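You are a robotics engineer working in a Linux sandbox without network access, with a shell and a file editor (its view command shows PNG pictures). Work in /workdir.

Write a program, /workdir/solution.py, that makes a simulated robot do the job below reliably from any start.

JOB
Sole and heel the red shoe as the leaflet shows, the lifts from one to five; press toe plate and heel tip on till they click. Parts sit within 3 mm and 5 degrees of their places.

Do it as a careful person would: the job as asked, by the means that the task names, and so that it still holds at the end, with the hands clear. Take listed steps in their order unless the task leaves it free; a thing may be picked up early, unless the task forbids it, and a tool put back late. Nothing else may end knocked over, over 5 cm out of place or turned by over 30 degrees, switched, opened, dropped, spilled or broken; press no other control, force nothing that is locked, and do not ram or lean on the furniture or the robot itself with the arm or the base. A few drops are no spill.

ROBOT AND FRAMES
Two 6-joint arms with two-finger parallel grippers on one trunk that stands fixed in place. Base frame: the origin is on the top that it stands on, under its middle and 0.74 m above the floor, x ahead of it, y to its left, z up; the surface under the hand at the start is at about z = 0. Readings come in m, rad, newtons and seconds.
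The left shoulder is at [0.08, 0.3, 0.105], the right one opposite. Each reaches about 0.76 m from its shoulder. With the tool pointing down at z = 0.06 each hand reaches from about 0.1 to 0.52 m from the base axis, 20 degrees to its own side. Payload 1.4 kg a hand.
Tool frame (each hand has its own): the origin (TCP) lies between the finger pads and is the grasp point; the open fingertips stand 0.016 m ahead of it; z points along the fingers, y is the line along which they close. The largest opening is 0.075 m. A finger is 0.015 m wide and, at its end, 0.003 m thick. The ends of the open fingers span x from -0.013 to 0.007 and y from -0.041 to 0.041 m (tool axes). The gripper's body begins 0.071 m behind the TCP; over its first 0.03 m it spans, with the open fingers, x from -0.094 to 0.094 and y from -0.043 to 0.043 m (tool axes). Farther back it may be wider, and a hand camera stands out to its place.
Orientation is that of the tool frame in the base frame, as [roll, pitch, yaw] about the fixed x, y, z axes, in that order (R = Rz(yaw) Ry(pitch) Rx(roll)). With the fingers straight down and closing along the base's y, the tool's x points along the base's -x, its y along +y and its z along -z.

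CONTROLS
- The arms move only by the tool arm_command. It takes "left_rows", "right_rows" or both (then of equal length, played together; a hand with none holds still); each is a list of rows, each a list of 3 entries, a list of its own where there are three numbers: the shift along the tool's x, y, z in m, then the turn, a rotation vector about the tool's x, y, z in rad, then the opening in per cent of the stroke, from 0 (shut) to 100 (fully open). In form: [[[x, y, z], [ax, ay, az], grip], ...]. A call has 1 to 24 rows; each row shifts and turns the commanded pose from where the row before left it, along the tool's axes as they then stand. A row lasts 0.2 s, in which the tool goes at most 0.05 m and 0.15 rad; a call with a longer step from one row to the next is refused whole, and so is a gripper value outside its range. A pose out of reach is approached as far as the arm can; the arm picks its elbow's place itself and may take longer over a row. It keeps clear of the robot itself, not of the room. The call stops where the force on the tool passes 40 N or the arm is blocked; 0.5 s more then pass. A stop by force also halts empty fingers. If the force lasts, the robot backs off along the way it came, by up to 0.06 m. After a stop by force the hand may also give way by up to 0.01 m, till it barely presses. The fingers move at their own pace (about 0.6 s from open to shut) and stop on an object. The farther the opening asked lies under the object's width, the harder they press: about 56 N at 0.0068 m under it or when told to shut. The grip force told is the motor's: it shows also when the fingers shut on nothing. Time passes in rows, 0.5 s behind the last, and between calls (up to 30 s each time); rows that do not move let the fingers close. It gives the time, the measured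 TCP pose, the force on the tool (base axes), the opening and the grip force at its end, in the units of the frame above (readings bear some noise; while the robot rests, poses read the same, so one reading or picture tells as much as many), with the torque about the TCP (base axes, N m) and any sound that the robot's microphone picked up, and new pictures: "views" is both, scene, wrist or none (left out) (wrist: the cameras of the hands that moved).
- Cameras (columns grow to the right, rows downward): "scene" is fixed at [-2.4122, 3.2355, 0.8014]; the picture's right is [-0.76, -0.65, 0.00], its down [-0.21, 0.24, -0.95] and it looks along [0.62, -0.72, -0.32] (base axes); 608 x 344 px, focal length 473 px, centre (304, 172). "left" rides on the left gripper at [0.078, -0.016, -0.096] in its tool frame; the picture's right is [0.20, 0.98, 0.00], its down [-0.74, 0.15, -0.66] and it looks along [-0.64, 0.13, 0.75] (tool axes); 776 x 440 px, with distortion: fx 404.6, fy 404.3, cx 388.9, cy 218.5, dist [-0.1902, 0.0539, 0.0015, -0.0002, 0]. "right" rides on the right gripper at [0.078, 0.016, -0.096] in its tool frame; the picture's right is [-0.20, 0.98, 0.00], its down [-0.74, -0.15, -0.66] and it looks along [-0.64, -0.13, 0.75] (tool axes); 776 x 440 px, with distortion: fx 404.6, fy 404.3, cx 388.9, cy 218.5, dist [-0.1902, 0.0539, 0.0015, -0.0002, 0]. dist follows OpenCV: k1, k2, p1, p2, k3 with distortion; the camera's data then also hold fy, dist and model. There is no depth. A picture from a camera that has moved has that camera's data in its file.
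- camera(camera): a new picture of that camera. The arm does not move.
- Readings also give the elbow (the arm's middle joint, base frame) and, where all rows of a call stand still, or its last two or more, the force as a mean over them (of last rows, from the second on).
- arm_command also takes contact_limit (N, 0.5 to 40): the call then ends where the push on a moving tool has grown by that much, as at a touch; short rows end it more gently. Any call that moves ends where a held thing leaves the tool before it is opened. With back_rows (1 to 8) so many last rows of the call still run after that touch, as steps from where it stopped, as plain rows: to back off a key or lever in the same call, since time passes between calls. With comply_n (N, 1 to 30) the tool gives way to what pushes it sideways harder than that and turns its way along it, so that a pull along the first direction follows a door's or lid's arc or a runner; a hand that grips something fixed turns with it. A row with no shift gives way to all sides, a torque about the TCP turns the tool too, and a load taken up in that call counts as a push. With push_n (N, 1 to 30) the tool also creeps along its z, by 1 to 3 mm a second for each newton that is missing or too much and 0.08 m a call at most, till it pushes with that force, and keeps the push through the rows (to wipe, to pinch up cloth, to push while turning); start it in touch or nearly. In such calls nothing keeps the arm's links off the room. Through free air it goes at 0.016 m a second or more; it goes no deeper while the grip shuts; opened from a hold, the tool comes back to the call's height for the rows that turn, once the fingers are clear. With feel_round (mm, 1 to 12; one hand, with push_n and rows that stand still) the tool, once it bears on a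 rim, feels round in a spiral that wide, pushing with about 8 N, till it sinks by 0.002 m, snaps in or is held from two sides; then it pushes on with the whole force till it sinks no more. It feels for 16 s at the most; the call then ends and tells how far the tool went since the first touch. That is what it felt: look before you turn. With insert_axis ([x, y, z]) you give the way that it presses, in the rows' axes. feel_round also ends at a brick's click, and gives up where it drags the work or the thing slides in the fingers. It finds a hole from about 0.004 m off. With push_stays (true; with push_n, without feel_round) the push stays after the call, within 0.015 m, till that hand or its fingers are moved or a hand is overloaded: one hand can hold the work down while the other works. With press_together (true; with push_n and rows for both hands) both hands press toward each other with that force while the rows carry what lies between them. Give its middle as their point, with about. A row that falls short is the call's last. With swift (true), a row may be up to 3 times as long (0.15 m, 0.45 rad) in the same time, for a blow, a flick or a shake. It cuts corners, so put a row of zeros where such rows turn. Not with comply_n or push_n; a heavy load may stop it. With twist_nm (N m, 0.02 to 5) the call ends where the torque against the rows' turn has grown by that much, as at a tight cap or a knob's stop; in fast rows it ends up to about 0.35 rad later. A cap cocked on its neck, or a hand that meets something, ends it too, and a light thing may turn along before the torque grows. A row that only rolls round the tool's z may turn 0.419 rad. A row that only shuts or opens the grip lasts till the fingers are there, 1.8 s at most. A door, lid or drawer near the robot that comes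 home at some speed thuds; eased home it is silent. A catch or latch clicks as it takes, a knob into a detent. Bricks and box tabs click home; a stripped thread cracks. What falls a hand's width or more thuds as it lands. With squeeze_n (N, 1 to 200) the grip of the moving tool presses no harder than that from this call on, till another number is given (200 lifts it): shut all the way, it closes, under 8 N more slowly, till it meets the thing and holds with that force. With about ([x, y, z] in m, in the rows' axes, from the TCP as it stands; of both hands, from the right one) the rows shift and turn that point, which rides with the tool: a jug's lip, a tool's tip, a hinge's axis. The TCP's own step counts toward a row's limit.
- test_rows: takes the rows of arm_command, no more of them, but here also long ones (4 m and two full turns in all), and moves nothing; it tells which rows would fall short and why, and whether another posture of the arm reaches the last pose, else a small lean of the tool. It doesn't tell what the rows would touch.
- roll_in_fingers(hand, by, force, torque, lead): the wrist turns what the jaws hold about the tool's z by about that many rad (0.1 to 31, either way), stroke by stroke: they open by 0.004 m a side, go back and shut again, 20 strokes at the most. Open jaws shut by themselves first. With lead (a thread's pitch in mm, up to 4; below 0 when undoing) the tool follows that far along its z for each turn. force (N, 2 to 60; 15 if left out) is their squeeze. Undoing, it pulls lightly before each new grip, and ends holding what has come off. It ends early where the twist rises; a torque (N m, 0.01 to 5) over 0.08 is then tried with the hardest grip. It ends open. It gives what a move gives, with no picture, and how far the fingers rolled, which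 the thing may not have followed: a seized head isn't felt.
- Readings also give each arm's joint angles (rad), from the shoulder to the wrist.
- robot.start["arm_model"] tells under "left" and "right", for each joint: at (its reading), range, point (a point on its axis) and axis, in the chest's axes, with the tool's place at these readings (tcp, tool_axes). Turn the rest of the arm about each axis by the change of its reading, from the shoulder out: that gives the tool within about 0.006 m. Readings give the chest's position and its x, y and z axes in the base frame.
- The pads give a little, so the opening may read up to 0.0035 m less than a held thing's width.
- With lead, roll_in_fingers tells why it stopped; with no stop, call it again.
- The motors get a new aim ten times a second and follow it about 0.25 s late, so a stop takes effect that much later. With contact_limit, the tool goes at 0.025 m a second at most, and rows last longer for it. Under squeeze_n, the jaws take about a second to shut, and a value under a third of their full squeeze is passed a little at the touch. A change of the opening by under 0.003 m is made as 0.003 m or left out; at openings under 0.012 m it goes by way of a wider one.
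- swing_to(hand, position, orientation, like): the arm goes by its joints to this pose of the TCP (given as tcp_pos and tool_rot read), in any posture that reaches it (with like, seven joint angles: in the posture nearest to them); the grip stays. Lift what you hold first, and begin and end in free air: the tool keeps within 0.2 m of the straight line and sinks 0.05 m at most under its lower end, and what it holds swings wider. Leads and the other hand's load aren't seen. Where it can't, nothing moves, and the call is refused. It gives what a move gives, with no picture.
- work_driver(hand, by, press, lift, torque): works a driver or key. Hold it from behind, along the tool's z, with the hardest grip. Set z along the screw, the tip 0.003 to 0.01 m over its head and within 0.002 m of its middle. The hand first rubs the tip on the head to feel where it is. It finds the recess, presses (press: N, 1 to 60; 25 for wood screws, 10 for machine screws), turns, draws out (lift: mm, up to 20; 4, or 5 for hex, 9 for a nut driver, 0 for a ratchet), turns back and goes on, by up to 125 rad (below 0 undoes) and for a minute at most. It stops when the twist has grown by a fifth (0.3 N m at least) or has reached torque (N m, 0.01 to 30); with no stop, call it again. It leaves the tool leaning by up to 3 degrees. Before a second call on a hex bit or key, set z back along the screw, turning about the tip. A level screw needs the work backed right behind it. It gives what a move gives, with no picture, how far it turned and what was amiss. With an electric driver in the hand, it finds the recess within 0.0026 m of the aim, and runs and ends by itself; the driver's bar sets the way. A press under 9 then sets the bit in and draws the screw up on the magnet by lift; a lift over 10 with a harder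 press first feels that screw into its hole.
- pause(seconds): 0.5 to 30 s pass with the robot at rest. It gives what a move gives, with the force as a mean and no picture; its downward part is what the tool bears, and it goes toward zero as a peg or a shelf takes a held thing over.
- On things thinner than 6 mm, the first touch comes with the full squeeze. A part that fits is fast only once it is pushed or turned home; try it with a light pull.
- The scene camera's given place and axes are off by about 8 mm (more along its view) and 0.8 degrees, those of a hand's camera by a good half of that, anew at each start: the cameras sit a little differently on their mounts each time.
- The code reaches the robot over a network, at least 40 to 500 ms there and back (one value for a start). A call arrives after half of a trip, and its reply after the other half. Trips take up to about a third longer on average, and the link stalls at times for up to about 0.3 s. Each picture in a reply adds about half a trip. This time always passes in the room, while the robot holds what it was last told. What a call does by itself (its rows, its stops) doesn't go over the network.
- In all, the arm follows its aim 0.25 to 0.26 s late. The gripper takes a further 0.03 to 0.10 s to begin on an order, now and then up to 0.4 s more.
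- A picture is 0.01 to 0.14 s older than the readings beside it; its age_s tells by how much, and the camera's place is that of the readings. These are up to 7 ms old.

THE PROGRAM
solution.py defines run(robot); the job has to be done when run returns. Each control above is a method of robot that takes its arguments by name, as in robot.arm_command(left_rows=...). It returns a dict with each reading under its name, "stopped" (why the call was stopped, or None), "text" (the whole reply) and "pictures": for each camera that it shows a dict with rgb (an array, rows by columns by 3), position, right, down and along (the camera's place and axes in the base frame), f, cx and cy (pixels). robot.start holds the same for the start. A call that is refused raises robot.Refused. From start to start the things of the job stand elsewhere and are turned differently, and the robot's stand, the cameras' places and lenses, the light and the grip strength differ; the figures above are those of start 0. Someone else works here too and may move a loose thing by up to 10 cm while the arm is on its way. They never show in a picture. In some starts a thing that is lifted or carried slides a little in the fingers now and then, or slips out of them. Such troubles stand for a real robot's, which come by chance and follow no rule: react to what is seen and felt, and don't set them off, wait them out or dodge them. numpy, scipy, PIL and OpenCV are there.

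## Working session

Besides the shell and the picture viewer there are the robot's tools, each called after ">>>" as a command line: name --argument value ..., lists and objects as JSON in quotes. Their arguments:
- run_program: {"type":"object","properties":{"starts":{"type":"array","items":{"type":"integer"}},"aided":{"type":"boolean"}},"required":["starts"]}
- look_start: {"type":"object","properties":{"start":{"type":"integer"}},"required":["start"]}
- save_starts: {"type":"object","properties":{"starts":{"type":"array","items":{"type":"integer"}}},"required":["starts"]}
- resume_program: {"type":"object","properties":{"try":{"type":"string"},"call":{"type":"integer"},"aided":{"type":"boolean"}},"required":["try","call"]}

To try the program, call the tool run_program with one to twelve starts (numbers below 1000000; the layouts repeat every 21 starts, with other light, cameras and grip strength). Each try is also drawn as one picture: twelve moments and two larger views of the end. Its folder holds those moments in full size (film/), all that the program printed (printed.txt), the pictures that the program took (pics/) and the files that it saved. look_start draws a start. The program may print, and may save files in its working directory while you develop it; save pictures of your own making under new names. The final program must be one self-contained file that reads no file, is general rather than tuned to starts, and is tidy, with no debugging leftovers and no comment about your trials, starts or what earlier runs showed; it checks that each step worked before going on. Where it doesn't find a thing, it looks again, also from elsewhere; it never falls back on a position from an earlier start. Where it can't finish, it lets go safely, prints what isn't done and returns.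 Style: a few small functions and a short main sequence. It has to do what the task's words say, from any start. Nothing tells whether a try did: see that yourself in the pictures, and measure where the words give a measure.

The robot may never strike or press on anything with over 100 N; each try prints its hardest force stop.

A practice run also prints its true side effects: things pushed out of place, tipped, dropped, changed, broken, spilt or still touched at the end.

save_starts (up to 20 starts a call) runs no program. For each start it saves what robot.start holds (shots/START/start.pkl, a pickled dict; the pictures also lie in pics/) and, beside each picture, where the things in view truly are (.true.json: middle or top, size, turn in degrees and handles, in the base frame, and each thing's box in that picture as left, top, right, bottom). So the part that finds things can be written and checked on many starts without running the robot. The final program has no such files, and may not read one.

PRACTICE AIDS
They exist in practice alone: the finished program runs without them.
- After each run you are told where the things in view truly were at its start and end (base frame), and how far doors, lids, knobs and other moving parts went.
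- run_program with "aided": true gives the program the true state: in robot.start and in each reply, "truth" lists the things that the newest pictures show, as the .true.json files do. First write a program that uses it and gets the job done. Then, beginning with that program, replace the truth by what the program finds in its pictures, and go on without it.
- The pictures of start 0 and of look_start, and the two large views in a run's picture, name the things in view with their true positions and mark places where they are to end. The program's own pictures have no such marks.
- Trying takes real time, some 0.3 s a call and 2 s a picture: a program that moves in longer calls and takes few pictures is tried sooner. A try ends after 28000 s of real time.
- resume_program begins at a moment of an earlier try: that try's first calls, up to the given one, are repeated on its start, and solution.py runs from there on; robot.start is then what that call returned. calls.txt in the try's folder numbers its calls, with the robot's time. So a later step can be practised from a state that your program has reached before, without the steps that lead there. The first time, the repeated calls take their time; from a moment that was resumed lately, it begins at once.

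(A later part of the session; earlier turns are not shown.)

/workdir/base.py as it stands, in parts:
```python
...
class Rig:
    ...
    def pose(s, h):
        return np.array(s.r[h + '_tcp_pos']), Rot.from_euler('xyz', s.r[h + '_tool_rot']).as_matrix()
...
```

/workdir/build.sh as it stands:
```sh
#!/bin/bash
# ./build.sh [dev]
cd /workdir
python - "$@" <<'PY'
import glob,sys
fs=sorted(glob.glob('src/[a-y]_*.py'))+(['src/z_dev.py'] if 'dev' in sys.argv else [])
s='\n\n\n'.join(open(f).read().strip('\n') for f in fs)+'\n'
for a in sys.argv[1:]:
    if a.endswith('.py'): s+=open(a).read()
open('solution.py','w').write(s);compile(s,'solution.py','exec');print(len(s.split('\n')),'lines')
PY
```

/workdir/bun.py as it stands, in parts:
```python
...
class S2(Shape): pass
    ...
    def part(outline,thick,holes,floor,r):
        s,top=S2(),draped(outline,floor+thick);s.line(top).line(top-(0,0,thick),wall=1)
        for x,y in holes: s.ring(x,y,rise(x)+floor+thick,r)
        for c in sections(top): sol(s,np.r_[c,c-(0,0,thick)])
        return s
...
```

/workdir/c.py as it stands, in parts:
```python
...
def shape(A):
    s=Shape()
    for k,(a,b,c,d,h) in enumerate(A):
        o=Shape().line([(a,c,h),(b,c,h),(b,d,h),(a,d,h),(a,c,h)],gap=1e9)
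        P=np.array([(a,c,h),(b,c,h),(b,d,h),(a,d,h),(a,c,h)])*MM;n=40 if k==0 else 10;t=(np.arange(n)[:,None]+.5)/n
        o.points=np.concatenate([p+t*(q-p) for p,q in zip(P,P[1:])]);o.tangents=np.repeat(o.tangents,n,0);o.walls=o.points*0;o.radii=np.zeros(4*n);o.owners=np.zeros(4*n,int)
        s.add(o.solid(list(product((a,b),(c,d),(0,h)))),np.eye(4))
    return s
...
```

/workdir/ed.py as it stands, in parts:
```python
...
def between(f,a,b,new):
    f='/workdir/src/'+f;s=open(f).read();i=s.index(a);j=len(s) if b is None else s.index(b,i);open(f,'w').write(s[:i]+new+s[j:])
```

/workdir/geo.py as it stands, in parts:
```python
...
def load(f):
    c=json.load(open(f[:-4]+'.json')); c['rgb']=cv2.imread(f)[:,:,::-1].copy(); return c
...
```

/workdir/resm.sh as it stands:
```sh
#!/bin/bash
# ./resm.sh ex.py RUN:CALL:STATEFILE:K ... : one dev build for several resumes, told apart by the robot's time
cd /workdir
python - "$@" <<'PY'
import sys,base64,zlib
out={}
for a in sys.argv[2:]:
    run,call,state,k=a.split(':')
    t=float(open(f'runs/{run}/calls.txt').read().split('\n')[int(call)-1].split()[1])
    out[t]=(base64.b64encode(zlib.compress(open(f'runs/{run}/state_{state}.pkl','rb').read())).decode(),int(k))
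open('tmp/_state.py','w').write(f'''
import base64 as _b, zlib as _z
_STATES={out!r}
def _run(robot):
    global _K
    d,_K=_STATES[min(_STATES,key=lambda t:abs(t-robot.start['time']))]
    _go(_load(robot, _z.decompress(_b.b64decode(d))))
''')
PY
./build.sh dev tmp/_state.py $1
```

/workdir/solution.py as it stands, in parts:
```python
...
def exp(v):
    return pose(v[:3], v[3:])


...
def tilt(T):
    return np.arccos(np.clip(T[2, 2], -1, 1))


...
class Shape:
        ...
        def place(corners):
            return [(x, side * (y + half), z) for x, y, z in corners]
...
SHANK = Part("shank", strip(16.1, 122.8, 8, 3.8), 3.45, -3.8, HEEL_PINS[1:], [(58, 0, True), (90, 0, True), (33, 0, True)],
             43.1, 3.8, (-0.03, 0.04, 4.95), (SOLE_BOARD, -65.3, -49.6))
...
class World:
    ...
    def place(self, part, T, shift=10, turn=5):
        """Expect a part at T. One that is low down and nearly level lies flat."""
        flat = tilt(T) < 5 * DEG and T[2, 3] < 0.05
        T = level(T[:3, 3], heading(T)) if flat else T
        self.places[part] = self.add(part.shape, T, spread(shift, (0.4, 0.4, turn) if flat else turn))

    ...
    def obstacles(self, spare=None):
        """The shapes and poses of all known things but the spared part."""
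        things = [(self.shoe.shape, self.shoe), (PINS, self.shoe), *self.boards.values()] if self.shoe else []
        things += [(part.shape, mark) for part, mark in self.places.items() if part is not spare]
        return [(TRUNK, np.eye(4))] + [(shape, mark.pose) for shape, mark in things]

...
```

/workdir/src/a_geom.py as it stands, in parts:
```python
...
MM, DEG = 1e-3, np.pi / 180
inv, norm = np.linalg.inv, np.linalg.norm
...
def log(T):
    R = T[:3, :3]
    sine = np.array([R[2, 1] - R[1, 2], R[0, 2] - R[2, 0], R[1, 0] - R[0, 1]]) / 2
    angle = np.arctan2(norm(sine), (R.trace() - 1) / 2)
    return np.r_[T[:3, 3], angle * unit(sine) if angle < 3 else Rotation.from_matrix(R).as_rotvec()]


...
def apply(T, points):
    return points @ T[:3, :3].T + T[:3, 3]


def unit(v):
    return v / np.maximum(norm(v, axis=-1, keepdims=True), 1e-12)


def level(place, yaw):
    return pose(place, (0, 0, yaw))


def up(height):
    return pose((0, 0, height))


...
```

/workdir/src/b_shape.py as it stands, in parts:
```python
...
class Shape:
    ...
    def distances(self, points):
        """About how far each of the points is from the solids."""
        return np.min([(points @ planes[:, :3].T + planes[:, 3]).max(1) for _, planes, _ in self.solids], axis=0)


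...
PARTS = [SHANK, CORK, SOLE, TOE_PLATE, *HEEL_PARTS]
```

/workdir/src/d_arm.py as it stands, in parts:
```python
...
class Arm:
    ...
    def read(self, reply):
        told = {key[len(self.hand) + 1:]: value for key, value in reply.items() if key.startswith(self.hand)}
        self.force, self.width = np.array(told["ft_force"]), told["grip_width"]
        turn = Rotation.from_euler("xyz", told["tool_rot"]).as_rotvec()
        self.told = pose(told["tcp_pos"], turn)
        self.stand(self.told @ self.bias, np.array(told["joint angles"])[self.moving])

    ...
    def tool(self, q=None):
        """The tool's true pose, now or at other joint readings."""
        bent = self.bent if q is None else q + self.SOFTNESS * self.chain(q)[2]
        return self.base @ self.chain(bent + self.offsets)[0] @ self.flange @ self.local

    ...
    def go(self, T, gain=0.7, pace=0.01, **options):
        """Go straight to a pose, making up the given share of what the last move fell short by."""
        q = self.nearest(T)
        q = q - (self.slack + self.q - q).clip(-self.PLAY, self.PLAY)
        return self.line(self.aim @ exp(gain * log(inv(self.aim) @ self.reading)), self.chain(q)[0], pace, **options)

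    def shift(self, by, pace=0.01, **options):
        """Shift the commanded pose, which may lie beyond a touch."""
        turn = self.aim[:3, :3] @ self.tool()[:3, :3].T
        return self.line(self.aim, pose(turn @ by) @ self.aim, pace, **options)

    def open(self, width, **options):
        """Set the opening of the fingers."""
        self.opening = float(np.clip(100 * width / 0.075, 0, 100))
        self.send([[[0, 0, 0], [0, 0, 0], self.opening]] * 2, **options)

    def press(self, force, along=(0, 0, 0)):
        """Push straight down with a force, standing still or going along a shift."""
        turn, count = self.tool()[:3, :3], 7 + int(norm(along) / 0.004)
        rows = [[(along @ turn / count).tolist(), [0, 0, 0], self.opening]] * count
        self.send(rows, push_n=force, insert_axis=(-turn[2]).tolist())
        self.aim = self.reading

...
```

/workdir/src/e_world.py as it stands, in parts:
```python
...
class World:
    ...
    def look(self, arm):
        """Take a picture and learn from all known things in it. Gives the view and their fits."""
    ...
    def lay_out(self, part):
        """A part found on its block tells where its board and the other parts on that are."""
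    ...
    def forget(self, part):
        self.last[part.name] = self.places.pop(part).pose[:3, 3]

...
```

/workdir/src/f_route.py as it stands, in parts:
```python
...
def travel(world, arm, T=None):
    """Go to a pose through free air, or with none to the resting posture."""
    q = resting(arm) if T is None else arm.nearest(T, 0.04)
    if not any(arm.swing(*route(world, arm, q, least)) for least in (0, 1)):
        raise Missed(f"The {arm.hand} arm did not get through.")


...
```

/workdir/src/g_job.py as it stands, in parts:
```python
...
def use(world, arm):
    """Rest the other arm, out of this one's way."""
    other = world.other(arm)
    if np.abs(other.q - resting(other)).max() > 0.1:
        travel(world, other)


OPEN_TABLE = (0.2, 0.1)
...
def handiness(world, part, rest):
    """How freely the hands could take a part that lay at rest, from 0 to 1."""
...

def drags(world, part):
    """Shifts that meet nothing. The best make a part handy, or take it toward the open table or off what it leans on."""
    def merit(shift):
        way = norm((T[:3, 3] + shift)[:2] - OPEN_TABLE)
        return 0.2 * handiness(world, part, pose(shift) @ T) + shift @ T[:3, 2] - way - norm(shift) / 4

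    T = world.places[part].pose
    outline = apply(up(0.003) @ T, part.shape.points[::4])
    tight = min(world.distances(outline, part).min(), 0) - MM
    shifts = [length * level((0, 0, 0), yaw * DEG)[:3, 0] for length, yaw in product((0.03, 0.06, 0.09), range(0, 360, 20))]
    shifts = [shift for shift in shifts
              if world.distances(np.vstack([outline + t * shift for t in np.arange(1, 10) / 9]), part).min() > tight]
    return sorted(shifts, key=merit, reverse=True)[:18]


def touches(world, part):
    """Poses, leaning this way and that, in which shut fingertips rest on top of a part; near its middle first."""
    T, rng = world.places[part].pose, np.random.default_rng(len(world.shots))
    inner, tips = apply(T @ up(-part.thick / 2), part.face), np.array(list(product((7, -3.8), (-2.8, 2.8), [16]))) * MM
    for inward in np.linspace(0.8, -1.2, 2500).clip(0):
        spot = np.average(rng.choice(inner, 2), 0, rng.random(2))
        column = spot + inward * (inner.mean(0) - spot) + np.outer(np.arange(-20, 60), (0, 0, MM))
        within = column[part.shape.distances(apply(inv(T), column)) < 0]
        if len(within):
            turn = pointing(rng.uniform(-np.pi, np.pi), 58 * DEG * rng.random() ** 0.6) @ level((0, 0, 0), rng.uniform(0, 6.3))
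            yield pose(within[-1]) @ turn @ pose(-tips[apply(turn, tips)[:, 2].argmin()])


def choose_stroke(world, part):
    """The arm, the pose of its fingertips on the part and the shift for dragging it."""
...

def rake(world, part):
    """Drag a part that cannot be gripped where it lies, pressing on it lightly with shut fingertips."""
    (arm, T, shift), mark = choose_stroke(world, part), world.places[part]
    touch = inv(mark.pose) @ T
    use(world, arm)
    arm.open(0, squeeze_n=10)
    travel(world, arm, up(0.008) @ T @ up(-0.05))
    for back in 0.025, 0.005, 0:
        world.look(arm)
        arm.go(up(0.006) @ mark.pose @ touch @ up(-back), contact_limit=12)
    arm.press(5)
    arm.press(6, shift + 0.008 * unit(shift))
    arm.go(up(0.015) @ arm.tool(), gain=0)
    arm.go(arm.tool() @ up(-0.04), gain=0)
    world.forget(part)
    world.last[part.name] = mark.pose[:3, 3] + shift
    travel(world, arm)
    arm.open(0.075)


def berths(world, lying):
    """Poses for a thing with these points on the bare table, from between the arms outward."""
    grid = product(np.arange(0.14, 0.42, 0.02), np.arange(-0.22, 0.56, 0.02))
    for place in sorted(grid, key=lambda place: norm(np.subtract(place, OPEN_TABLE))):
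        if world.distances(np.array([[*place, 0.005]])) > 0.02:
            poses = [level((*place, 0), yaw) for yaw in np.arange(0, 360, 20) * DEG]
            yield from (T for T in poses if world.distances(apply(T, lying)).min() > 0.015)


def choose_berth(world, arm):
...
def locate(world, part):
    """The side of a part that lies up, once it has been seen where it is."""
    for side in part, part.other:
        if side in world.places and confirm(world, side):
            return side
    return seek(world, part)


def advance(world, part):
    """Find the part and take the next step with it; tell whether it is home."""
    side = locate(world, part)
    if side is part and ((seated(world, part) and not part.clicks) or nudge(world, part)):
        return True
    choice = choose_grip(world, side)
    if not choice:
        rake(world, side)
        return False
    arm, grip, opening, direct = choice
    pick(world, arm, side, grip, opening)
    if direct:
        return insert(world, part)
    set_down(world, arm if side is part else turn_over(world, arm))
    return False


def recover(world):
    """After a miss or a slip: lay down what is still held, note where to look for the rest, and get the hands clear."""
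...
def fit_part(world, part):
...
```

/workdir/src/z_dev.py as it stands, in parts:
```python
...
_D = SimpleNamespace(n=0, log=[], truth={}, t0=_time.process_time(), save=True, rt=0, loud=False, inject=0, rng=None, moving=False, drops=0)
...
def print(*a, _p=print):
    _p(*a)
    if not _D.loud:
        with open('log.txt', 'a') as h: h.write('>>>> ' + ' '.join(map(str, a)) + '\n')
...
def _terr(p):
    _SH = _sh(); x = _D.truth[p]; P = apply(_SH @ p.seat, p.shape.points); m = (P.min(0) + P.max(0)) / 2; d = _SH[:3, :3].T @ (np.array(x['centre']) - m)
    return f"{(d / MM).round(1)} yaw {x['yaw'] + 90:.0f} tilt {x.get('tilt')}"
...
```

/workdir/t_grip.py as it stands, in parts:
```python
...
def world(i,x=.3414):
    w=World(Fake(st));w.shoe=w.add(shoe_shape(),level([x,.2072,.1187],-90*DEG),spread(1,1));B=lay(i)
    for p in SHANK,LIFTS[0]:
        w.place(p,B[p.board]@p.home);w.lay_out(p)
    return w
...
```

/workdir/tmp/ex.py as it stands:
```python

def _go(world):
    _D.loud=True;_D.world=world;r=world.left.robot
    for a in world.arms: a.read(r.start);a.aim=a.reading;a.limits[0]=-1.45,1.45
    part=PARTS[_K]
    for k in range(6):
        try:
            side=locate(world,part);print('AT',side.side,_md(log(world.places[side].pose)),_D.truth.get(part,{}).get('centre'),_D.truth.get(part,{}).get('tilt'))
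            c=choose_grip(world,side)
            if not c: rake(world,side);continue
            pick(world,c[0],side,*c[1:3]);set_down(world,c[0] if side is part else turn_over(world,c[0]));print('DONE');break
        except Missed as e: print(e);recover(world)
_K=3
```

View /workdir/tmp/m.png

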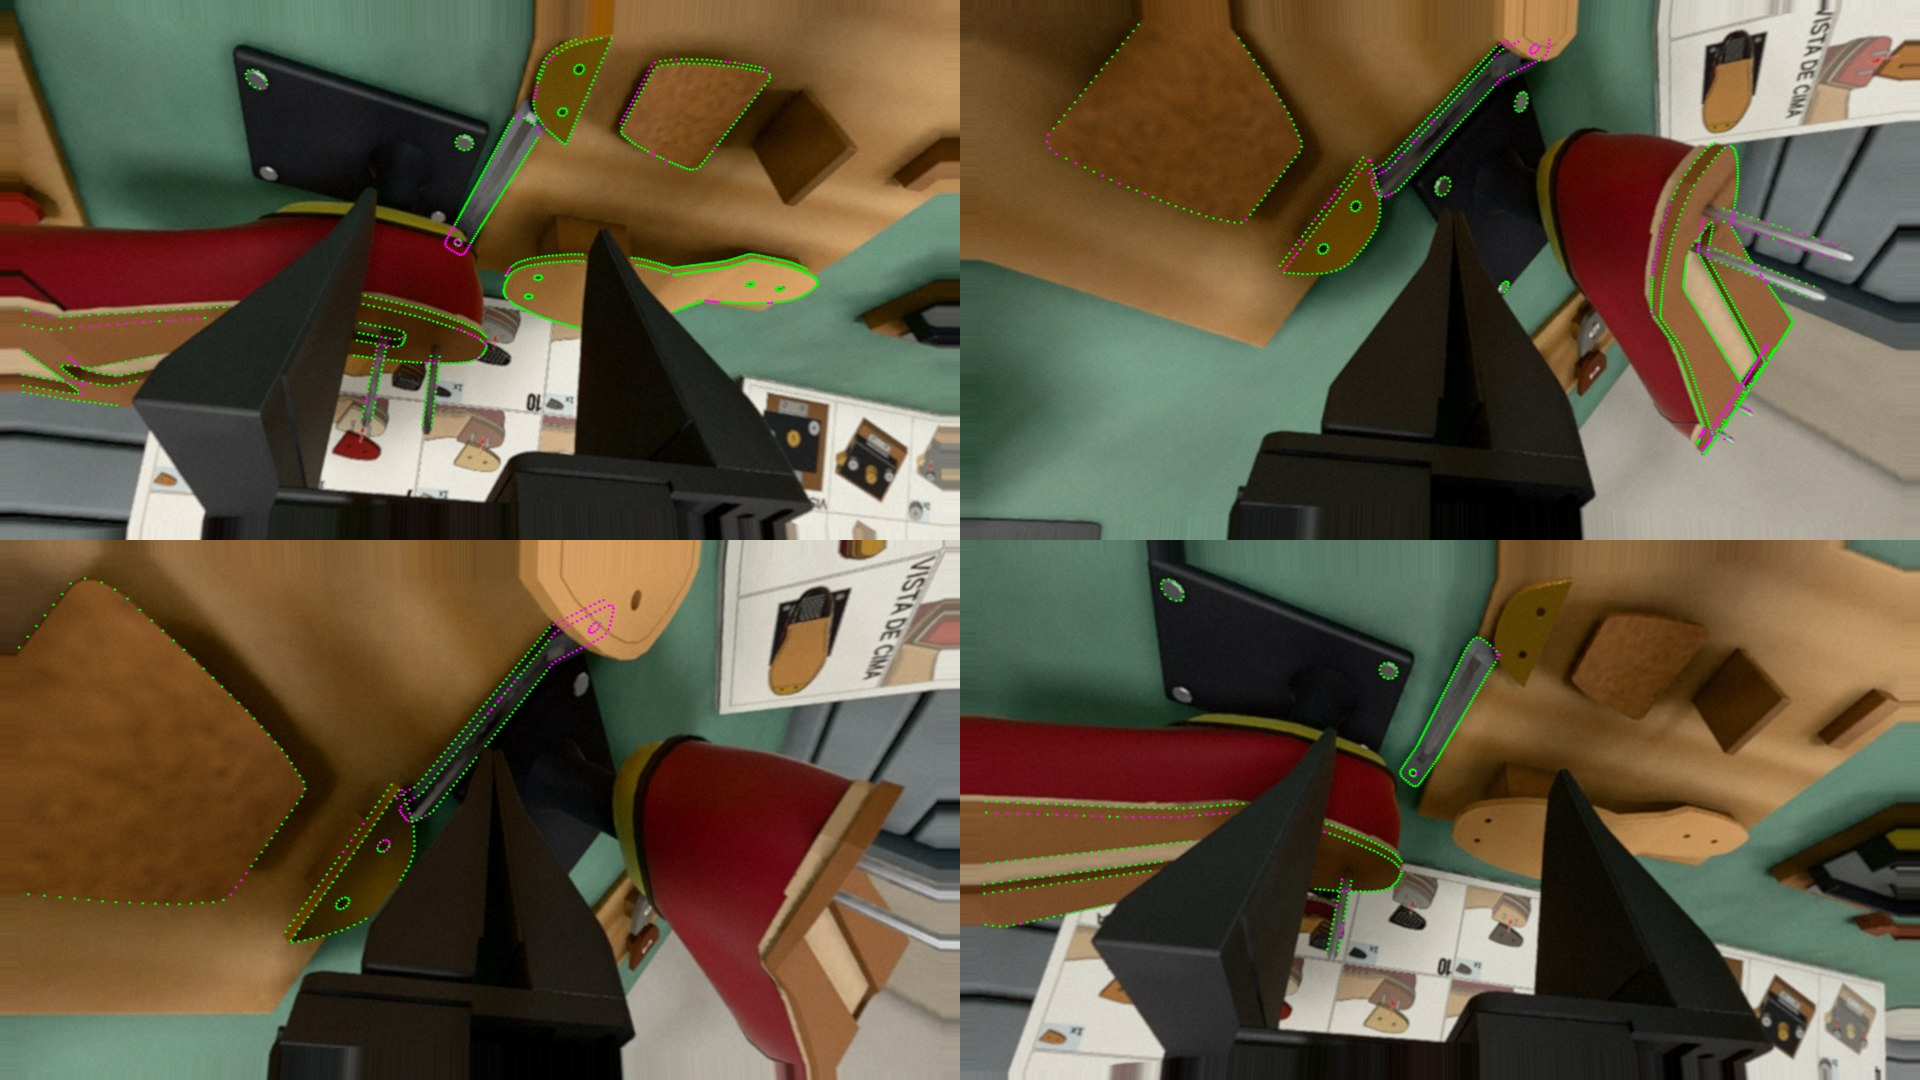

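```bash
cd /workdir; python - <<'P'
import pickle,numpy as np,glob,json
L=pickle.load(open('runs/053_start99/log.pkl','rb'))
last=None
for i,(n,kw,r) in enumerate(L):
    t=r.get('truth')
    if not t: continue
    d=[(np.round(x['centre'],3).tolist(),round(x.get('yaw',0)),x.get('size')) for x in t if 'leaflet' in x['name']]
    if d and d!=last:
        print(i,n,d,r.get('left_tcp_pos'),r.get('left_tool_rot')); last=d
for i in list(range(66,80))+list(range(96,104))+list(range(208,222)):
    n,kw,r=L[i]
    if n=='arm_command': print(i,{k:v for k,v in kw.items() if not k.endswith('rows') and k not in('views','insert_axis')},np.round(r['left_tcp_pos'],3),np.round(r['left_ft_force'],0))
seen=set()
for f in sorted(glob.glob('shots/*/pics/000_scene.true.json')):
    j=json.load(open(f)); j=j if isinstance(j,list) else j.get('things',j)
    d={x['name']:x for x in j}
    if 'leaflet' in d:
        s=[k for k in d if 'shoe' in k]
        print(f.split('/')[1],d['leaflet'].get('centre'),d['leaflet'].get('size'),d['leaflet'].get('yaw'),d[s[0]].get('centre') if s else '')
P
```

```text
0 start [([0.564, 0.243, 0.133], -83, [0.42, 0.193, 0.265])] [0.3986, 0.2975, 0.1329] [-3.138, 0.003, -3.136]
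77 arm_command [([0.596, 0.246, 0.133], -87, [0.42, 0.193, 0.265])] [0.4128, 0.2274, 0.014] [-2.648, -0.031, 2.934]
78 arm_command [([0.597, 0.246, 0.133], -87, [0.42, 0.193, 0.265])] [0.4304, 0.2266, 0.0188] [-2.664, 0.049, 2.93]
68 {'squeeze_n': 10} [0.269 0.207 0.121] [ 0.  1. -0.]
69 {} [0.398 0.252 0.085] [3. 1. 1.]
71 {'contact_limit': 12} [0.398 0.24  0.058] [1. 1. 0.]
73 {'contact_limit': 12} [0.396 0.23  0.041] [-0.  0.  2.]
75 {'contact_limit': 12} [0.398 0.227 0.037] [-1.  0.  1.]
76 {'push_n': 5} [0.397 0.227 0.019] [ 1. -0.  1.]
77 {'push_n': 6} [0.413 0.227 0.014] [-9.  1.  6.]
78 {} [0.43  0.227 0.019] [ 6.  0. -0.]
79 {} [0.45  0.248 0.044] [-2. -0. -2.]
97 {'contact_limit': 12} [0.302 0.238 0.031] [-2.  1. -0.]
98 {'push_n': 5} [0.309 0.234 0.024] [-0.  0.  4.]
99 {'push_n': 6} [0.35  0.24  0.013] [-3. -4.  5.]
100 {} [0.344 0.245 0.017] [ 0. -2. -3.]
101 {} [0.309 0.265 0.033] [-1. -1. -2.]
102 {} [0.242 0.394 0.21 ] [-2. -0. -2.]
103 {} [0.24  0.396 0.217] [-1. -1. -3.]
208 {'squeeze_n': 10} [0.26  0.275 0.107] [ 0.  0. -0.]
209 {} [0.25  0.265 0.085] [ 1. -1.  1.]
211 {'contact_limit': 12} [0.245 0.262 0.058] [0. 1. 1.]
213 {'contact_limit': 12} [0.241 0.259 0.038] [0. 1. 2.]
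215 {'contact_limit': 12} [0.242 0.259 0.038] [-2.  0.  3.]
216 {'push_n': 5} [0.242 0.258 0.037] [0. 1. 6.]
217 {'push_n': 6} [0.189 0.267 0.016] [-2. -1.  0.]
218 {} [0.189 0.268 0.03 ] [ 0. -1. -1.]
219 {} [0.197 0.273 0.068] [ 0. -1. -1.]
220 {} [0.239 0.395 0.215] [ 2. -1. -2.]
221 {} [0.239 0.395 0.217] [-0.  0.  1.]
0 [0.577, 0.304, 0.133] [0.42, 0.193, 0.265] -87.0 
1 [0.61, 0.215, 0.133] [0.42, 0.193, 0.265] -93.0 
10 [0.563, 0.151, 0.133] [0.42, 0.193, 0.265] -89.0 
11 [0.609, 0.173, 0.133] [0.42, 0.193, 0.265] -90.0 
12 [0.558, 0.222, 0.133] [0.42, 0.193, 0.265] -96.0 
13 [0.622, 0.236, 0.133] [0.42, 0.193, 0.265] -88.0 
14 [0.614, 0.186, 0.133] [0.42, 0.193, 0.265] -88.0 
15 [0.564, 0.243, 0.133] [0.42, 0.193, 0.265] -83.0 
16 [0.625, 0.188, 0.133] [0.42, 0.193, 0.265] -89.0 
17 [0.606, 0.208, 0.133] [0.42, 0.193, 0.265] -88.0 
18 [0.597, 0.234, 0.133] [0.42, 0.193, 0.265] -88.0 
19 [0.581, 0.234, 0.133] [0.42, 0.193, 0.265] -84.0 
2 [0.612, 0.226, 0.133] [0.42, 0.193, 0.265] -89.0 
3 [0.599, 0.28, 0.133] [0.42, 0.193, 0.265] -89.0 
4 [0.621, 0.104, 0.133] [0.42, 0.193, 0.265] -92.0 
5 [0.547, 0.242, 0.133] [0.42, 0.193, 0.265] -89.0 
6 [0.571, 0.149, 0.133] [0.42, 0.193, 0.265] -94.0 
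7 [0.562, 0.273, 0.133] [0.42, 0.193, 0.265] -89.0 
8 [0.61, 0.225, 0.133] [0.42, 0.193, 0.265] -88.0 
9 [0.62, 0.254, 0.133] [0.42, 0.193, 0.265] -90.0 
```

```bash
cd /workdir; cat src/b_shape.py
```

```text
# ---------------------------------------------------------------- shapes

class Shape:
    """Edge points and convex solids of a thing. It is drawn in mm and kept in m."""

    def __init__(self):
        self.points, self.tangents, self.walls = np.zeros((3, 0, 3))
        self.radii, self.slants, self.owners, self.solids = np.zeros(0), np.zeros(0), np.zeros(0, int), []

    def line(self, corners, wall=0, slant=0.2, radius=0., gap=2., owner=0):
        """Edges through the corners. With a wall (1: right, -1: left) they show only while it faces the eye by slant."""
        corners = np.array(corners, float) * MM
        for a, b in zip(corners, corners[1:]):
            n = max(1, round(norm(b - a) / MM / gap))
            self.points = np.r_[self.points, a + (np.arange(n)[:, None] + 0.5) / n * (b - a)]
            self.tangents = np.r_[self.tangents, [unit(b - a)] * n]
            self.walls = np.r_[self.walls, [wall * unit(np.cross(b - a, [0, 0, 1]))] * n]
            self.radii = np.r_[self.radii, [radius * MM] * n]
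            self.slants = np.r_[self.slants, [slant * abs(wall)] * n]
            self.owners = np.r_[self.owners, [owner] * n]
        return self

    def ring(self, x, y, z, radius, owner=0):
        angles = np.linspace(0, 2 * np.pi, 13)
        return self.line([(x + radius * np.cos(a), y + radius * np.sin(a), z) for a in angles], gap=9, owner=owner)

    def solid(self, corners):
        corners = np.array(corners, float) * MM
        self.solids.append((0, np.unique(ConvexHull(corners).equations.round(5), axis=0), corners))
        return self

    def add(self, other, T):
        """Take in another shape that stands at T."""
        first = 1 + self.owners.max(initial=-1)
        self.points = np.r_[self.points, apply(T, other.points)]
        self.tangents = np.r_[self.tangents, other.tangents @ T[:3, :3].T]
        self.walls = np.r_[self.walls, other.walls @ T[:3, :3].T]
        self.radii, self.slants = np.r_[self.radii, other.radii], np.r_[self.slants, other.slants]
        self.owners = np.r_[self.owners, other.owners + first]
        self.solids += [(owner + first, planes @ inv(T), apply(T, corners)) for owner, planes, corners in other.solids]
        return self

    def distances(self, points):
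        """About how far each of the points is from the solids."""
        return np.min([(points @ planes[:, :3].T + planes[:, 3]).max(1) for _, planes, _ in self.solids], axis=0)


# The shoe's frame: the origin is the foot of the rear heel pin, x points to the toe, z up.
BENDS, SHOE_HEIGHT, BLOCK_HEIGHT, BOARD_HEIGHT = (42.1, 114), 118.7 * MM, 20 * MM, 8 * MM
HEEL_PINS, TOE_PINS = [(0, 0), (24, 0)], [(189.2, 4.6), (189.2, -16.5)]
WELT = [(-22.2, -0.6), (-21.8, -5.3), (-20.9, -10), (-15.7, -15), (-7.1, -18.8), (1.9, -21.3), (11.5, -23.4),
        (23.7, -24.4), (38.4, -25), (62.4, -24.7), (74.8, -27.3), (102.1, -34.5), (121, -38.9), (136, -41.1),
        (148, -40.3), (161.9, -38.7), (174.2, -36.4), (187.9, -31.4), (197.3, -26.5), (202.9, -21.5), (205.7, -15.9),
        (206.5, -6.4), (205.6, 3.1), (202.5, 9.2), (195.9, 15.7), (184.6, 22.1), (173, 27.5), (160.6, 31.1),
        (148.5, 33.9), (135.7, 36.3), (120.5, 35.9), (104, 34.1), (89.5, 32.1), (62.5, 27.7), (38.2, 26.5),
        (23.7, 25.2), (11.5, 23.4), (1.9, 20.8), (-6.4, 17.9), (-14, 14.3), (-19, 10.4), (-21.3, 6.5)]
POCKET = [(128.8, -26.8), (131.8, -29.7), (145.8, -29.2), (160, -27.6), (170.8, -25.6), (179.4, -22.7), (181.4, -20.7),
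          (181.4, 10.6), (180, 13.1), (171, 17.4), (160.4, 20.7), (146.4, 24), (134.8, 26.2), (131.1, 25.6),
          (128.9, 23.4)]
TOE = [(181.1, -32.2), (189.6, -28.7), (196.7, -24.8), (201.5, -20.5), (204.2, -15.5), (205, -6.2), (204.1, 2.8),
       (201.4, 8.2), (194.3, 14.9), (181.2, 22.3)]
HEEL = [(0.005, 0.06), (0.019, 0.274), (0.06, 0.421), (0.137, 0.568), (0.252, 0.708), (0.396, 0.838), (0.538, 0.937),
        (0.747, 0.984), (1, 1)]


def rise(x):
    """The height of the welt along the shoe."""
    return np.interp(x, BENDS, (0, 33.9))


def draped(outline, height, side=1):
    """A closed outline laid over the welt at a height, with corners at its bends; upside down for side -1."""
    outline, corners = np.array(outline, float), []
    for a, b in zip(outline, np.roll(outline, -1, 0)):
        cuts = sorted((x - a[0]) / (b[0] - a[0]) for x in BENDS if (a[0] - x) * (b[0] - x) < 0)
        corners += [a + t * (b - a) for t in [0, *cuts]]
    corners = np.array(corners + corners[:1])
    return np.c_[corners, side * rise(corners[:, 0]) + height]


def sections(corners):
    """The corners of the heel, the waist and the forepart."""
    limits = (-np.inf, *BENDS, np.inf)
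    parts = [corners[(corners[:, 0] > a - 1e-6) & (corners[:, 0] < b + 1e-6)] for a, b in zip(limits, limits[1:])]
    return [part for part in parts if len(part) > 2]


def strip(x0, x1, half, r):
    """The outline of a strip with rounded corners."""
    centres = [(x1 - r, half - r), (x0 + r, half - r), (x0 + r, r - half), (x1 - r, r - half)]
    return [(x + r * np.cos(a), y + r * np.sin(a)) for k, (x, y) in enumerate(centres)
            for a in (np.arange(4) * 30 + k * 90) * DEG]


def inset(outline, by):
    outline = np.array(outline)
    inward = unit(np.roll(outline, -1, 0) - outline) @ [[0, 1], [-1, 0]]
    both = inward + np.roll(inward, 1, 0)
    return outline + by * both / (both * inward).sum(1, keepdims=True)


def footings(points):
    """The directions of the edges on which a flat thing with these points can stand."""
    ways = np.c_[np.cos(np.arange(360) * DEG), np.sin(np.arange(360) * DEG)]
    heights = ((points - points.mean(0)) @ ways.T).max(0)
    lowest = np.min([np.roll(heights, k) for k in range(-25, 26)], axis=0)
    return ways[(heights == lowest) & (heights < 2 * heights.min())]


def heel_outline(back, half):
    side = np.array(HEEL) * (38 - back, half) + (back, 0)
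    return np.r_[side * (1, -1), side[::-1]]


def boxes(*spans):
    """A shape of boxes, each given by its spans along x, y and z."""
    shape = Shape()
    for span in spans:
        shape.solid(list(product(*span)))
    return shape


def shoe_shape():
    shape, welt = boxes(((-6, 120), (-43, 40), (-119, -108))), draped(WELT, 0)
    shape.line(welt).line(welt - (0, 0, 3.85), wall=1)
    for hollow in strip(15, 123.9, 8.8, 4.6), POCKET:
        shape.line(draped(hollow, 0)).line(draped(hollow, -3.8), wall=-1)
    for (pins, foot, top, radius), side in product([(HEEL_PINS, 4, 36, 1.95), (TOE_PINS, 37, 41, 1.45)], (1, -1)):
        for x, y in pins:
            shape.line([(x, y, foot), (x, y, top)], radius=radius * side, owner=1)
    for x, y in product((3.9, 110.1), (-32.5, 29.5)):
        shape.ring(x, y, -106.8, 4.95, owner=2)
    for top in sections(welt - (0, 0, 1)):
        shape.solid(np.r_[top, np.c_[top[:, :2], np.interp(top[:, 0], (80, 150, 208), (-62, -15, 12))]])
    return shape.solid([(30 + 20 * np.cos(a), 20 * np.sin(a), z) for a, z in product(range(6), (-60, -103))])


PINS = boxes(((-2, 2), (-2, 2), (0, 39)), ((22, 26), (-2, 2), (0, 39)))
TRUNK = boxes(((-55, 55), (-55, 55), (0, 80)), ((-25, 25), (-25, 25), (0, 600)),
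              *[((60 - x, 60 + x), (side - y, side + y), (0, z))
                for side in (-300, 300) for x, y, z in [(48, 45, 135), (38, 100, 15)]])
SOLE_BOARD = boxes(((-130, 130), (-115, 115), (0, 8)), ((-100, -60), (43, 77), (0, 20)), ((34, 84), (39, 80), (0, 54)),
                   ((-103, -90), (-67, -33), (0, 20)), ((-7, -1), (-67, -33), (0, 54)), ((38, 64), (-63, -37), (0, 20)),
                   ((104, 118), (-64, -36), (0, 20)))
HEEL_BOARD = boxes(((-88, 88), (-125, 125), (0, 8)),
                   *[((x - 17, x + 17), (y - 13, y + 13), (0, 20)) for x, y in product((-46, 46), (-85, 0, 85))])


def finger_shape(width):
    """The outlines of the fingers and the solids of the gripper, in the tool's frame."""
    shape, half = Shape(), width / MM / 2
    for side in 1, -1:
        def place(corners):
            return [(x, side * (y + half), z) for x, y, z in corners]
        shape.line(place([(7.2, 20.6, -42.4), (7.1, 7.62, -11), (7, 2.82, 16.05), (7, 0, 16.05), (-3.8, 0, 16),
                          (-16.9, 0.07, 1.8), (-50.8, 2.45, -35.2)]), gap=1.5)
        tip, waist, root = ([(x, y, z) for x, y in product((7, back), sides)] for back, sides, z in
                            [(-3.8, (0, 2.8), 16), (-28.6, (1, 7.6), -11), (-66, (2, 24), -50)])
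        shape.solid(place(tip + waist)).solid(place(waist + root)).solid(place(product((7, -94), (2, 25), (-48, -62))))
        shape.solid(place(product((-5, 9), (-half - 25, 27), (-80, -64))))
    return shape.solid(list(product((-94, 7), (-45, 45), (-100, -71))))


@lru_cache
def hand_points(width):
    """Points all over the hand with its motor and camera, in the tool's frame, and the room that each one needs."""
    body = boxes(((-94, 12), (-45, 45), (-100, -62)), ((-75, 28), (-28, 28), (-190, -100)),
                 ((60, 100), (-38, 38), (-130, -84)))
    solids = finger_shape(width).solids[:-1] + body.solids
    points = np.concatenate([np.linspace(a, b, 13) for _, _, corners in solids for a, b in combinations(corners, 2)])
    cells = (points / np.where(points[:, 2:] > 0, 0.002, 0.009)).round()
    points = points[np.unique(np.c_[cells, points[:, 2] > 0], axis=0, return_index=True)[1]]
    return points, np.interp(points[:, 2], (-0.05, 0.005), (0.005, 0.0015))


Grip = namedtuple("Grip", "pose hold width")


class Part:
    """A part of the kit. Its frame lies on its underside, at the first of its holds.

    floor: the height of the underside over the welt once it is seated.
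    holds: places in the shoe's frame where it can be pinched, and whether across the shoe. It is set by the first.
    entry, rim: how far over its seat it meets its pins, and then a rim or further pins.
    colour: the logarithms of red over green, blue over green, and green.
    home: its board and its place on that.
    other: the same part lying the other way up. The side of the one on its face is -1.
    """

    def __init__(self, name, outline, thick, floor, holes, holds, entry, rim, colour, home, clicks=False, other=None):
        self.name, self.colour, self.clicks, self.across = name, np.array(colour), clicks, holds[0][2]
        self.thick, self.floor, self.entry, self.rim = thick * MM, floor * MM, entry * MM, rim * MM
        self.side, self.black = -1 if other else 1, colour[2] < 3.3

        def underside(x, y):
            return np.array([x, y, self.side * rise(x) + floor]) * MM

        self.seat, self.spare = pose(underside(*holds[0][:2])), (1.8 if clicks else 1.3) * MM
        shape, top = Shape(), draped(outline, floor + thick, self.side)
        shape.line(top, wall=-1 if self.black else 0, slant=-0.2).line(top - (0, 0, thick), wall=1)
        for x, y in holes:
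            shape.ring(x, y, underside(x, y)[2] / MM + thick, 2.15 if clicks else 2.5)
        for corners in sections(top):
            shape.solid(np.r_[corners, corners - (0, 0, thick)])
        self.shape = Shape().add(shape, inv(self.seat))
        self.face = apply(inv(self.seat), draped(inset(outline, 3), floor + thick, self.side) * MM)
        self.pins = np.array([underside(x, y) - self.seat[:3, 3] for x, y in holes]).reshape(-1, 3)
        self.foot, self.radius = -self.shape.points[:, 2].min(), norm(self.shape.points, axis=1).max()
        heel, toe = top[:, 0].min(), top[:, 0].max()
        self.lying = self.resting(0, np.arctan((rise(toe) - rise(heel)) / (heel - BENDS[1] if other else toe - BENDS[0])))
        self.standing = [self.resting(-y * np.pi / 2, x * np.pi / 2) for x, y in footings(self.shape.points[:, :2])]
        self.board, self.home = home[0], pose((home[1] * MM, home[2] * MM, BLOCK_HEIGHT + self.foot))
        self.holds = [self.pinch(inv(self.seat) @ level(underside(x, y), np.pi if across else np.pi / 2))
                      for x, y, across in holds]
        self.other = other or Part(name, np.array(outline)[::-1] * (1, -1), thick, -floor - thick, [(x, -y) for x, y in holes],
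                                   [(x, -y, across) for x, y, across in holds], entry, rim, colour, home, clicks, self)

    def resting(self, roll, pitch):
        """Its pose on the table when it is tipped by these angles."""
        T = pose(turn=(roll, pitch, 0))
        return up(-apply(T, self.shape.points)[:, 2].min()) @ T

    def overturned(self):
        """Where the frame of its other side lies."""
        return inv(self.seat) @ pose(turn=(np.pi, 0, 0)) @ self.other.seat

    def pinch(self, frame):
        """Centre a frame between fingers that close along its y; give it with the width there."""
        points = apply(inv(frame), self.shape.points)
        sides = points[np.abs(points[:, 0]) < 5 * MM, 1]
        return frame @ pose((0, (sides.min() + sides.max()) / 2, 0)), np.ptp(sides)

    def pointed(self, hold):
        """Whether a hold is by sharp corners, which need a deep bite."""
        return self.name == "toe plate" and hold > 0

    def grip(self, lean, cant=0, hold=0, turn=0):
        """The tool's pose in the part's frame. As a rule the fingers' lower corners end just above the underside."""
        (frame, width), spare = self.holds[hold], -3 * MM if self.pointed(hold) else self.spare
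        corner = np.array([np.interp(lean, (-0.25, 0.25), (-2, 5)), 0, 16]) * MM
        T = frame @ level((0, 0, 0), turn) @ pose(turn=(cant, 0, 0)) @ pointing(0, lean) @ pose(-corner)
        x, _, z = apply(self.seat @ T, np.array([(7, 0, 16), (-3.8, 0, 16)]) * MM).T
        over = z - self.side * rise(x / MM) * MM - self.floor
        return Grip(up(spare - over.min() - abs(np.tan(cant)) * width / 2) @ T, frame, width)

    def setting_grips(self):
        """The grips in which it can be set, the best first."""
        return [self.grip((-lean if self.across else lean) * DEG) for lean in (15, 18, 21, 24, 28, 32, 12)]


def heel_part(name, back, half, thick, floor, holes, colour, home):
    return Part(name, heel_outline(back, half), thick, floor, holes, [((38 + back) / 2, 0, False), (30, 0, True)],
                39.3 - floor, 2, colour, (HEEL_BOARD, *home), clicks=not holes)


SHANK = Part("shank", strip(16.1, 122.8, 8, 3.8), 3.45, -3.8, HEEL_PINS[1:], [(58, 0, True), (90, 0, True), (33, 0, True)],
             43.1, 3.8, (-0.03, 0.04, 4.95), (SOLE_BOARD, -65.3, -49.6))
CORK = Part("cork filler", inset(POCKET, 1.2), 3.65, -3.8, [], [(155, -3, False), (142, -2, True)],
            3.8, 3.8, (0.39, -0.56, 4.6), (SOLE_BOARD, 52.5, -49.3))
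SOLE = Part("sole", inset(WELT, -0.5), 4.87, 0.15, HEEL_PINS + TOE_PINS, [(58, 1.2, True), (33, 0.6, True), (86, 0, True)],
            39.2, 8, (0.27, -0.4, 5.05), (SOLE_BOARD, -35, 63.4))
TOE_PLATE = Part("toe plate", TOE, 4.05, 5.15, TOE_PINS, [(193, -6, False), (182, -5, True)],
                 4, 0, (0.26, -1.4, 4.55), (SOLE_BOARD, 112.8, -49.6), clicks=True)
LIFTS = [heel_part("lift 1", -23, 25, 5.9, 5.15, HEEL_PINS, (0.63, -0.56, 3.9), (42.3, 0)),
         heel_part("lift 2", -21.7, 23.8, 5.9, 11.15, HEEL_PINS, (0.1, -0.19, 5.26), (-49.3, -85.5)),
         heel_part("lift 3", -20.5, 22.6, 5.9, 17.2, HEEL_PINS, (1.24, -0.17, 3.75), (-49.6, 85)),
         heel_part("lift 4", -19.4, 21.65, 5.9, 23.2, HEEL_PINS, (0.32, -0.49, 4.88), (43.3, -85.3)),
         heel_part("lift 5", -18.1, 20.4, 5.9, 29.25, HEEL_PINS, (0.02, -0.02, 4.7), (-48.6, 0))]
HEEL_TIP = heel_part("heel tip", -17.1, 19.2, 6.35, 35.4, [], (0.06, 0.1, 2.95), (44, 85.2))
HEEL_PARTS = [*LIFTS, HEEL_TIP]
PARTS = [SHANK, CORK, SOLE, TOE_PLATE, *HEEL_PARTS]
```

```bash
cd /workdir; cat ed.py; cp -r src old_src9; python - <<'P'
from ed import *
import re
f='src/g_job.py'
s=open(f).read()
old=s[s.index('def drags('):s.index('def touches(')]
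new='''def drags(world, part):
    """Shifts that meet nothing and do not lead away behind the shoe.

    The best make the part handy, or take it toward the open table or off what it leans on."""
    def merit(shift):
        way = norm((T[:3, 3] + shift)[:2] - OPEN_TABLE)
        return 0.2 * handiness(world, part, pose(shift) @ T) + shift @ T[:3, 2] - way - norm(shift) / 4

    T = world.places[part].pose
    outline = apply(up(0.003) @ T, part.shape.points[::4])
    tight = min(world.distances(outline, part).min(), 0) - MM
    shifts = [length * level((0, 0, 0), yaw * DEG)[:3, 0] for length, yaw in product((0.03, 0.06, 0.09), range(0, 360, 20))]
    shifts = [shift for shift in shifts if shift[0] < max(0.011, world.shoe.pose[0, 3] - T[0, 3])
              and world.distances(np.vstack([outline + t * shift for t in np.arange(1, 10) / 9]), part).min() > tight]
    return sorted(shifts, key=merit, reverse=True)[:18]


'''
s=s.replace(old,new)
old=s[s.index('def rake('):s.index('def berths(')]
new='''def rake(world, part):
    """Drag a part that cannot be gripped where it lies, pressing on it lightly with shut fingertips."""
    (arm, T, shift), mark = choose_stroke(world, part), world.places[part]
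    touch = inv(mark.pose) @ T
    use(world, arm)
    arm.open(0, squeeze_n=10)
    travel(world, arm, up(0.008) @ T @ up(-0.05))
    for back in 0.025, 0.005, 0:
        world.look(arm)
        arm.go(up(0.006) @ mark.pose @ touch @ up(-back), contact_limit=12)
    arm.press(5)
    if arm.tool()[2, 3] < (mark.pose @ touch)[2, 3] + 5 * MM:
        arm.press(6, shift + 0.008 * unit(shift))
    arm.go(up(0.015) @ arm.tool(), gain=0)
    arm.go(arm.tool() @ up(-0.04), gain=0)
    world.forget(part)
    world.last[part.name] = mark.pose[:3, 3] + shift
    travel(world, arm)
    arm.open(0.075)


def check_board(world, part):
    """See whether the board of a part still stands where it did, by the next part on it."""
    for other in world.stock:
        if other.board is part.board and other.name != part.name:
            return world.lay_out(locate(world, other))


'''
s=s.replace(old,new)
s=s.replace('''        rake(world, side)
        return False''','''        rake(world, side)
        check_board(world, part)
        return False''')
open(f,'w').write(s)
P
sed -n 49,51p runs/053_start99/calls.txt | cut -c1-80; ./resm.sh ex13.py 053_start99:50:49_insert:0; cat ex13.py; cat ex17.py
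```

```text
def sub(f,a,b):
    f='/workdir/src/'+f;s=open(f).read(); assert s.count(a)==1,(f,a,s.count(a)); open(f,'w').write(s.replace(a,b))
def between(f,a,b,new):
    f='/workdir/src/'+f;s=open(f).read();i=s.index(a);j=len(s) if b is None else s.index(b,i);open(f,'w').write(s[:i]+new+s[j:])
49 68.3 s camera
50 73.1 s arm_command
51 74.7 s arm_command
1884 lines

def _go(world):
    _D.loud=False;_D.world=world;r=world.left.robot
    for a in world.arms: a.read(r.start);a.aim=a.reading;a.limits[0]=-1.45,1.45
    part=PARTS[_K]
    for k in range(6):
        try:
            side=locate(world,part);print('AT',side.side,_md(log(world.places[side].pose)),_D.truth.get(part,{}).get('centre'),_D.truth.get(part,{}).get('tilt'))
            c=choose_grip(world,side)
            if not c: rake(world,side);continue
            pick(world,c[0],side,*c[1:3]);set_down(world,c[0] if side is part else turn_over(world,c[0]));print('DONE');break
        except Missed as e: print(e);recover(world)

def _go(world):
    _D.loud=False;_D.world=world;r=world.left.robot
    for a in world.arms: a.read(r.start) if a.hand+'_tcp_pos' in r.start else 0;a.aim=a.reading;a.limits[0]=-1.45,1.45
    part=TOE_PLATE;world.places.pop(part,None);world.last[part.name]=np.array([.17,.1,.1]);world.stock=[p for p in world.stock if p is not part]
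    for k in range(7):
        try:
            side=locate(world,part);print('AT',side.side,_md(log(world.places[side].pose)),_D.truth.get(part,{}).get('centre'),_D.truth.get(part,{}).get('tilt'))
            c=choose_grip(world,side)
            if not c: rake(world,side);continue
            pick(world,c[0],side,*c[1:3]);set_down(world,c[0] if side is part else turn_over(world,c[0]));print('DONE');break
        except Missed as e: print(e);recover(world)
```

```bash
cd /workdir; cat > ex19.py <<'P'

def _go(world):
    _D.loud=False;_D.save=True;_D.world=world;r=world.left.robot
    for a in world.arms: a.read(r.start);a.aim=a.reading;a.limits[0]=-1.45,1.45
    part=PARTS[_K]
    recover(world)
    try: fit_part(world,part);print('DONE',_terr(part) if part in _D.truth else '')
    except Failed as e: print('FAILED',e)
P
./resm.sh ex19.py 053_start99:50:49_insert:0
```

```text
1880 lines
```

>>> resume_program --try "053_start99" --call 50 --aided true

```text
start 99: the program ran to its end; ended at 137 s after 15 calls; force stops 0; side effects: none; picture: runs/054_start99/film.png
truly, at the start (base frame, m): cork filler middle [0.251, 0.295, 0.022], turned -83.0 degrees; leather sole middle [0.351, 0.362, 0.04], turned -83.0 degrees; heel lift middle [0.347, -0.151, 0.023], turned -101.0 degrees; heel lift middle [0.28, -0.045, 0.023], turned -101.0 degrees; heel lift middle [0.447, -0.077, 0.023], turned -101.0 degrees; heel lift middle [0.263, -0.137, 0.023], turned -101.0 degrees; heel lift middle [0.363, -0.063, 0.023], turned -101.0 degrees; rubber heel tip middle [0.43, -0.169, 0.023], turned -101.0 degrees; parts board middle [0.293, 0.355, 0.027], turned -83.0 degrees; leaflet middle [0.564, 0.243, 0.133], turned -83.0 degrees; parts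 board middle [0.354, -0.11, 0.01], turned -101.0 degrees
truly, at the end (base frame, m): shank middle [0.33, 0.227, 0.014], turned 168.0 degrees; cork filler middle [0.251, 0.295, 0.022], turned -83.0 degrees; leather sole middle [0.352, 0.363, 0.04], turned -82.0 degrees; heel lift middle [0.347, -0.151, 0.023], turned -101.0 degrees; heel lift middle [0.28, -0.045, 0.023], turned -101.0 degrees; heel lift middle [0.447, -0.077, 0.023], turned -101.0 degrees; heel lift middle [0.363, -0.063, 0.023], turned -101.0 degrees; toe plate middle [0.259, 0.235, 0.022], turned -82.0 degrees; rubber heel tip middle [0.43, -0.169, 0.023], turned -101.0 degrees; parts board middle [0.293, 0.355, 0.027], turned -83.0 degrees; leaflet middle [0.564, 0.243, 0.133], turned -83.0 degrees; parts board middle [0.354, -0.11, 0.01], turned -101.0 degrees
FAILED the shank lies out of reach
cpu 54
```

```bash
cd /workdir; ./build.sh dev >/dev/null; cat > tmp/t99.py <<'P'
import runpy,numpy as np
from types import SimpleNamespace
G=runpy.run_path('solution.py'); g=G['run'].__globals__; globals().update(G)
class R:
    def test_rows(s,**k): return {'text':''}
w=G['_load'](R(),open('runs/053_start99/state_49_insert.pkl','rb').read())
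w.left.held=None
v=np.array([351.,227.5,6.5,-30.,-24.1,167.7]); T=exp(np.r_[v[:3]*MM,v[3:]*DEG])
w.place(SHANK,T); print(T.round(3), tilt(T)/DEG)
o=apply(up(.003)@T,SHANK.shape.points[::4]); print('z',o[:,2].min()-.003,o[:,2].max()-.003,'x',o[:,0].min(),o[:,0].max(),'y',o[:,1].min(),o[:,1].max())
print('now',w.distances(o,SHANK).min())
names=['trunk','shoe','pins']+['board']*len(w.boards)+[p.name for p in w.places if p is not SHANK]
for yaw in range(0,360,20):
    row=[]
    for L in (.03,.06,.09):
        s=L*level((0,0,0),yaw*DEG)[:3,0]; P=np.vstack([o+t*s for t in np.arange(1,10)/9])
        d=[sh.distances(apply(inv(A),P)).min() for sh,A in w.obstacles(SHANK)]
        row.append(f"{min(d)*1e3:6.1f} {names[int(np.argmin(d))]:10}")
    print(yaw,*row)
P
python tmp/t99.py
```

```text
[[-0.93 -0.09 -0.36  0.35]
 [ 0.18 -0.95 -0.25  0.23]
 [-0.32 -0.3   0.9   0.01]
 [ 0.    0.    0.    1.  ]] 25.784187753553955
z 0.0027385386647341215 0.017660576373819476 x 0.27986031359264485 0.39285008444902025 y 0.21409345553233813 0.23959927905099296
now 0.0003029273335987369
0    0.3 board         0.3 board         0.7 board     
20   -0.0 board        -2.4 board        -3.2 board     
40   -3.1 board        -3.9 board       -16.5 board     
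60   -3.9 board        -9.8 board       -16.2 board     
80   -3.8 board       -13.1 board       -14.0 board     
100   -3.8 board       -12.0 board       -12.5 board     
120   -3.8 board        -5.8 board       -15.3 board     
140   -4.6 board        -4.6 board        -6.7 board     
160   -6.9 board        -7.0 board        -7.0 board     
180   -5.7 board        -6.1 board        -6.1 board     
200   -4.7 shoe         -4.7 shoe         -4.7 shoe      
220   -4.7 shoe         -5.2 shoe         -5.2 shoe      
240   -4.7 shoe         -4.7 shoe         -4.7 shoe      
260   -4.7 shoe         -4.7 shoe         -4.7 shoe      
280   -4.7 shoe         -4.7 shoe         -4.7 shoe      
300   -4.7 shoe         -4.7 shoe         -5.2 shoe      
320   -4.0 shoe         -4.0 shoe         -4.1 shoe      
340   -3.2 shoe         -3.2 shoe         -2.7 shoe      
```

```bash
cd /workdir; python - <<'P'
from ed import *
between('g_job.py','def drags(','def touches(','''def drags(world, part):
    """Shifts that meet nothing, else that only brush a low edge; none leads away behind the shoe.

    The best make the part handy, or take it toward the open table or off what it leans on."""
    def merit(shift):
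        way = norm((T[:3, 3] + shift)[:2] - OPEN_TABLE)
        return 0.2 * handiness(world, part, pose(shift) @ T) + shift @ T[:3, 2] - way - norm(shift) / 4

    T = world.places[part].pose
    outline = apply(up(0.003) @ T, part.shape.points[::4])
    tight = min(world.distances(outline, part).min(), 0) - MM
    shifts = np.array([length * level((0, 0, 0), yaw * DEG)[:3, 0]
                       for length, yaw in product((0.03, 0.06, 0.09), range(0, 360, 20))])
    shifts = shifts[shifts[:, 0] < max(0.011, world.shoe.pose[0, 3] - T[0, 3])]
    gaps = np.array([world.distances(np.vstack([outline + t * shift for t in np.arange(1, 10) / 9]), part).min()
                     for shift in shifts])
    return sorted(shifts[gaps > (tight if gaps.max() > tight else tight - 4 * MM)], key=merit, reverse=True)[:18]


''')
P
./resm.sh ex19.py 053_start99:50:49_insert:0
```

```text
1882 lines
```

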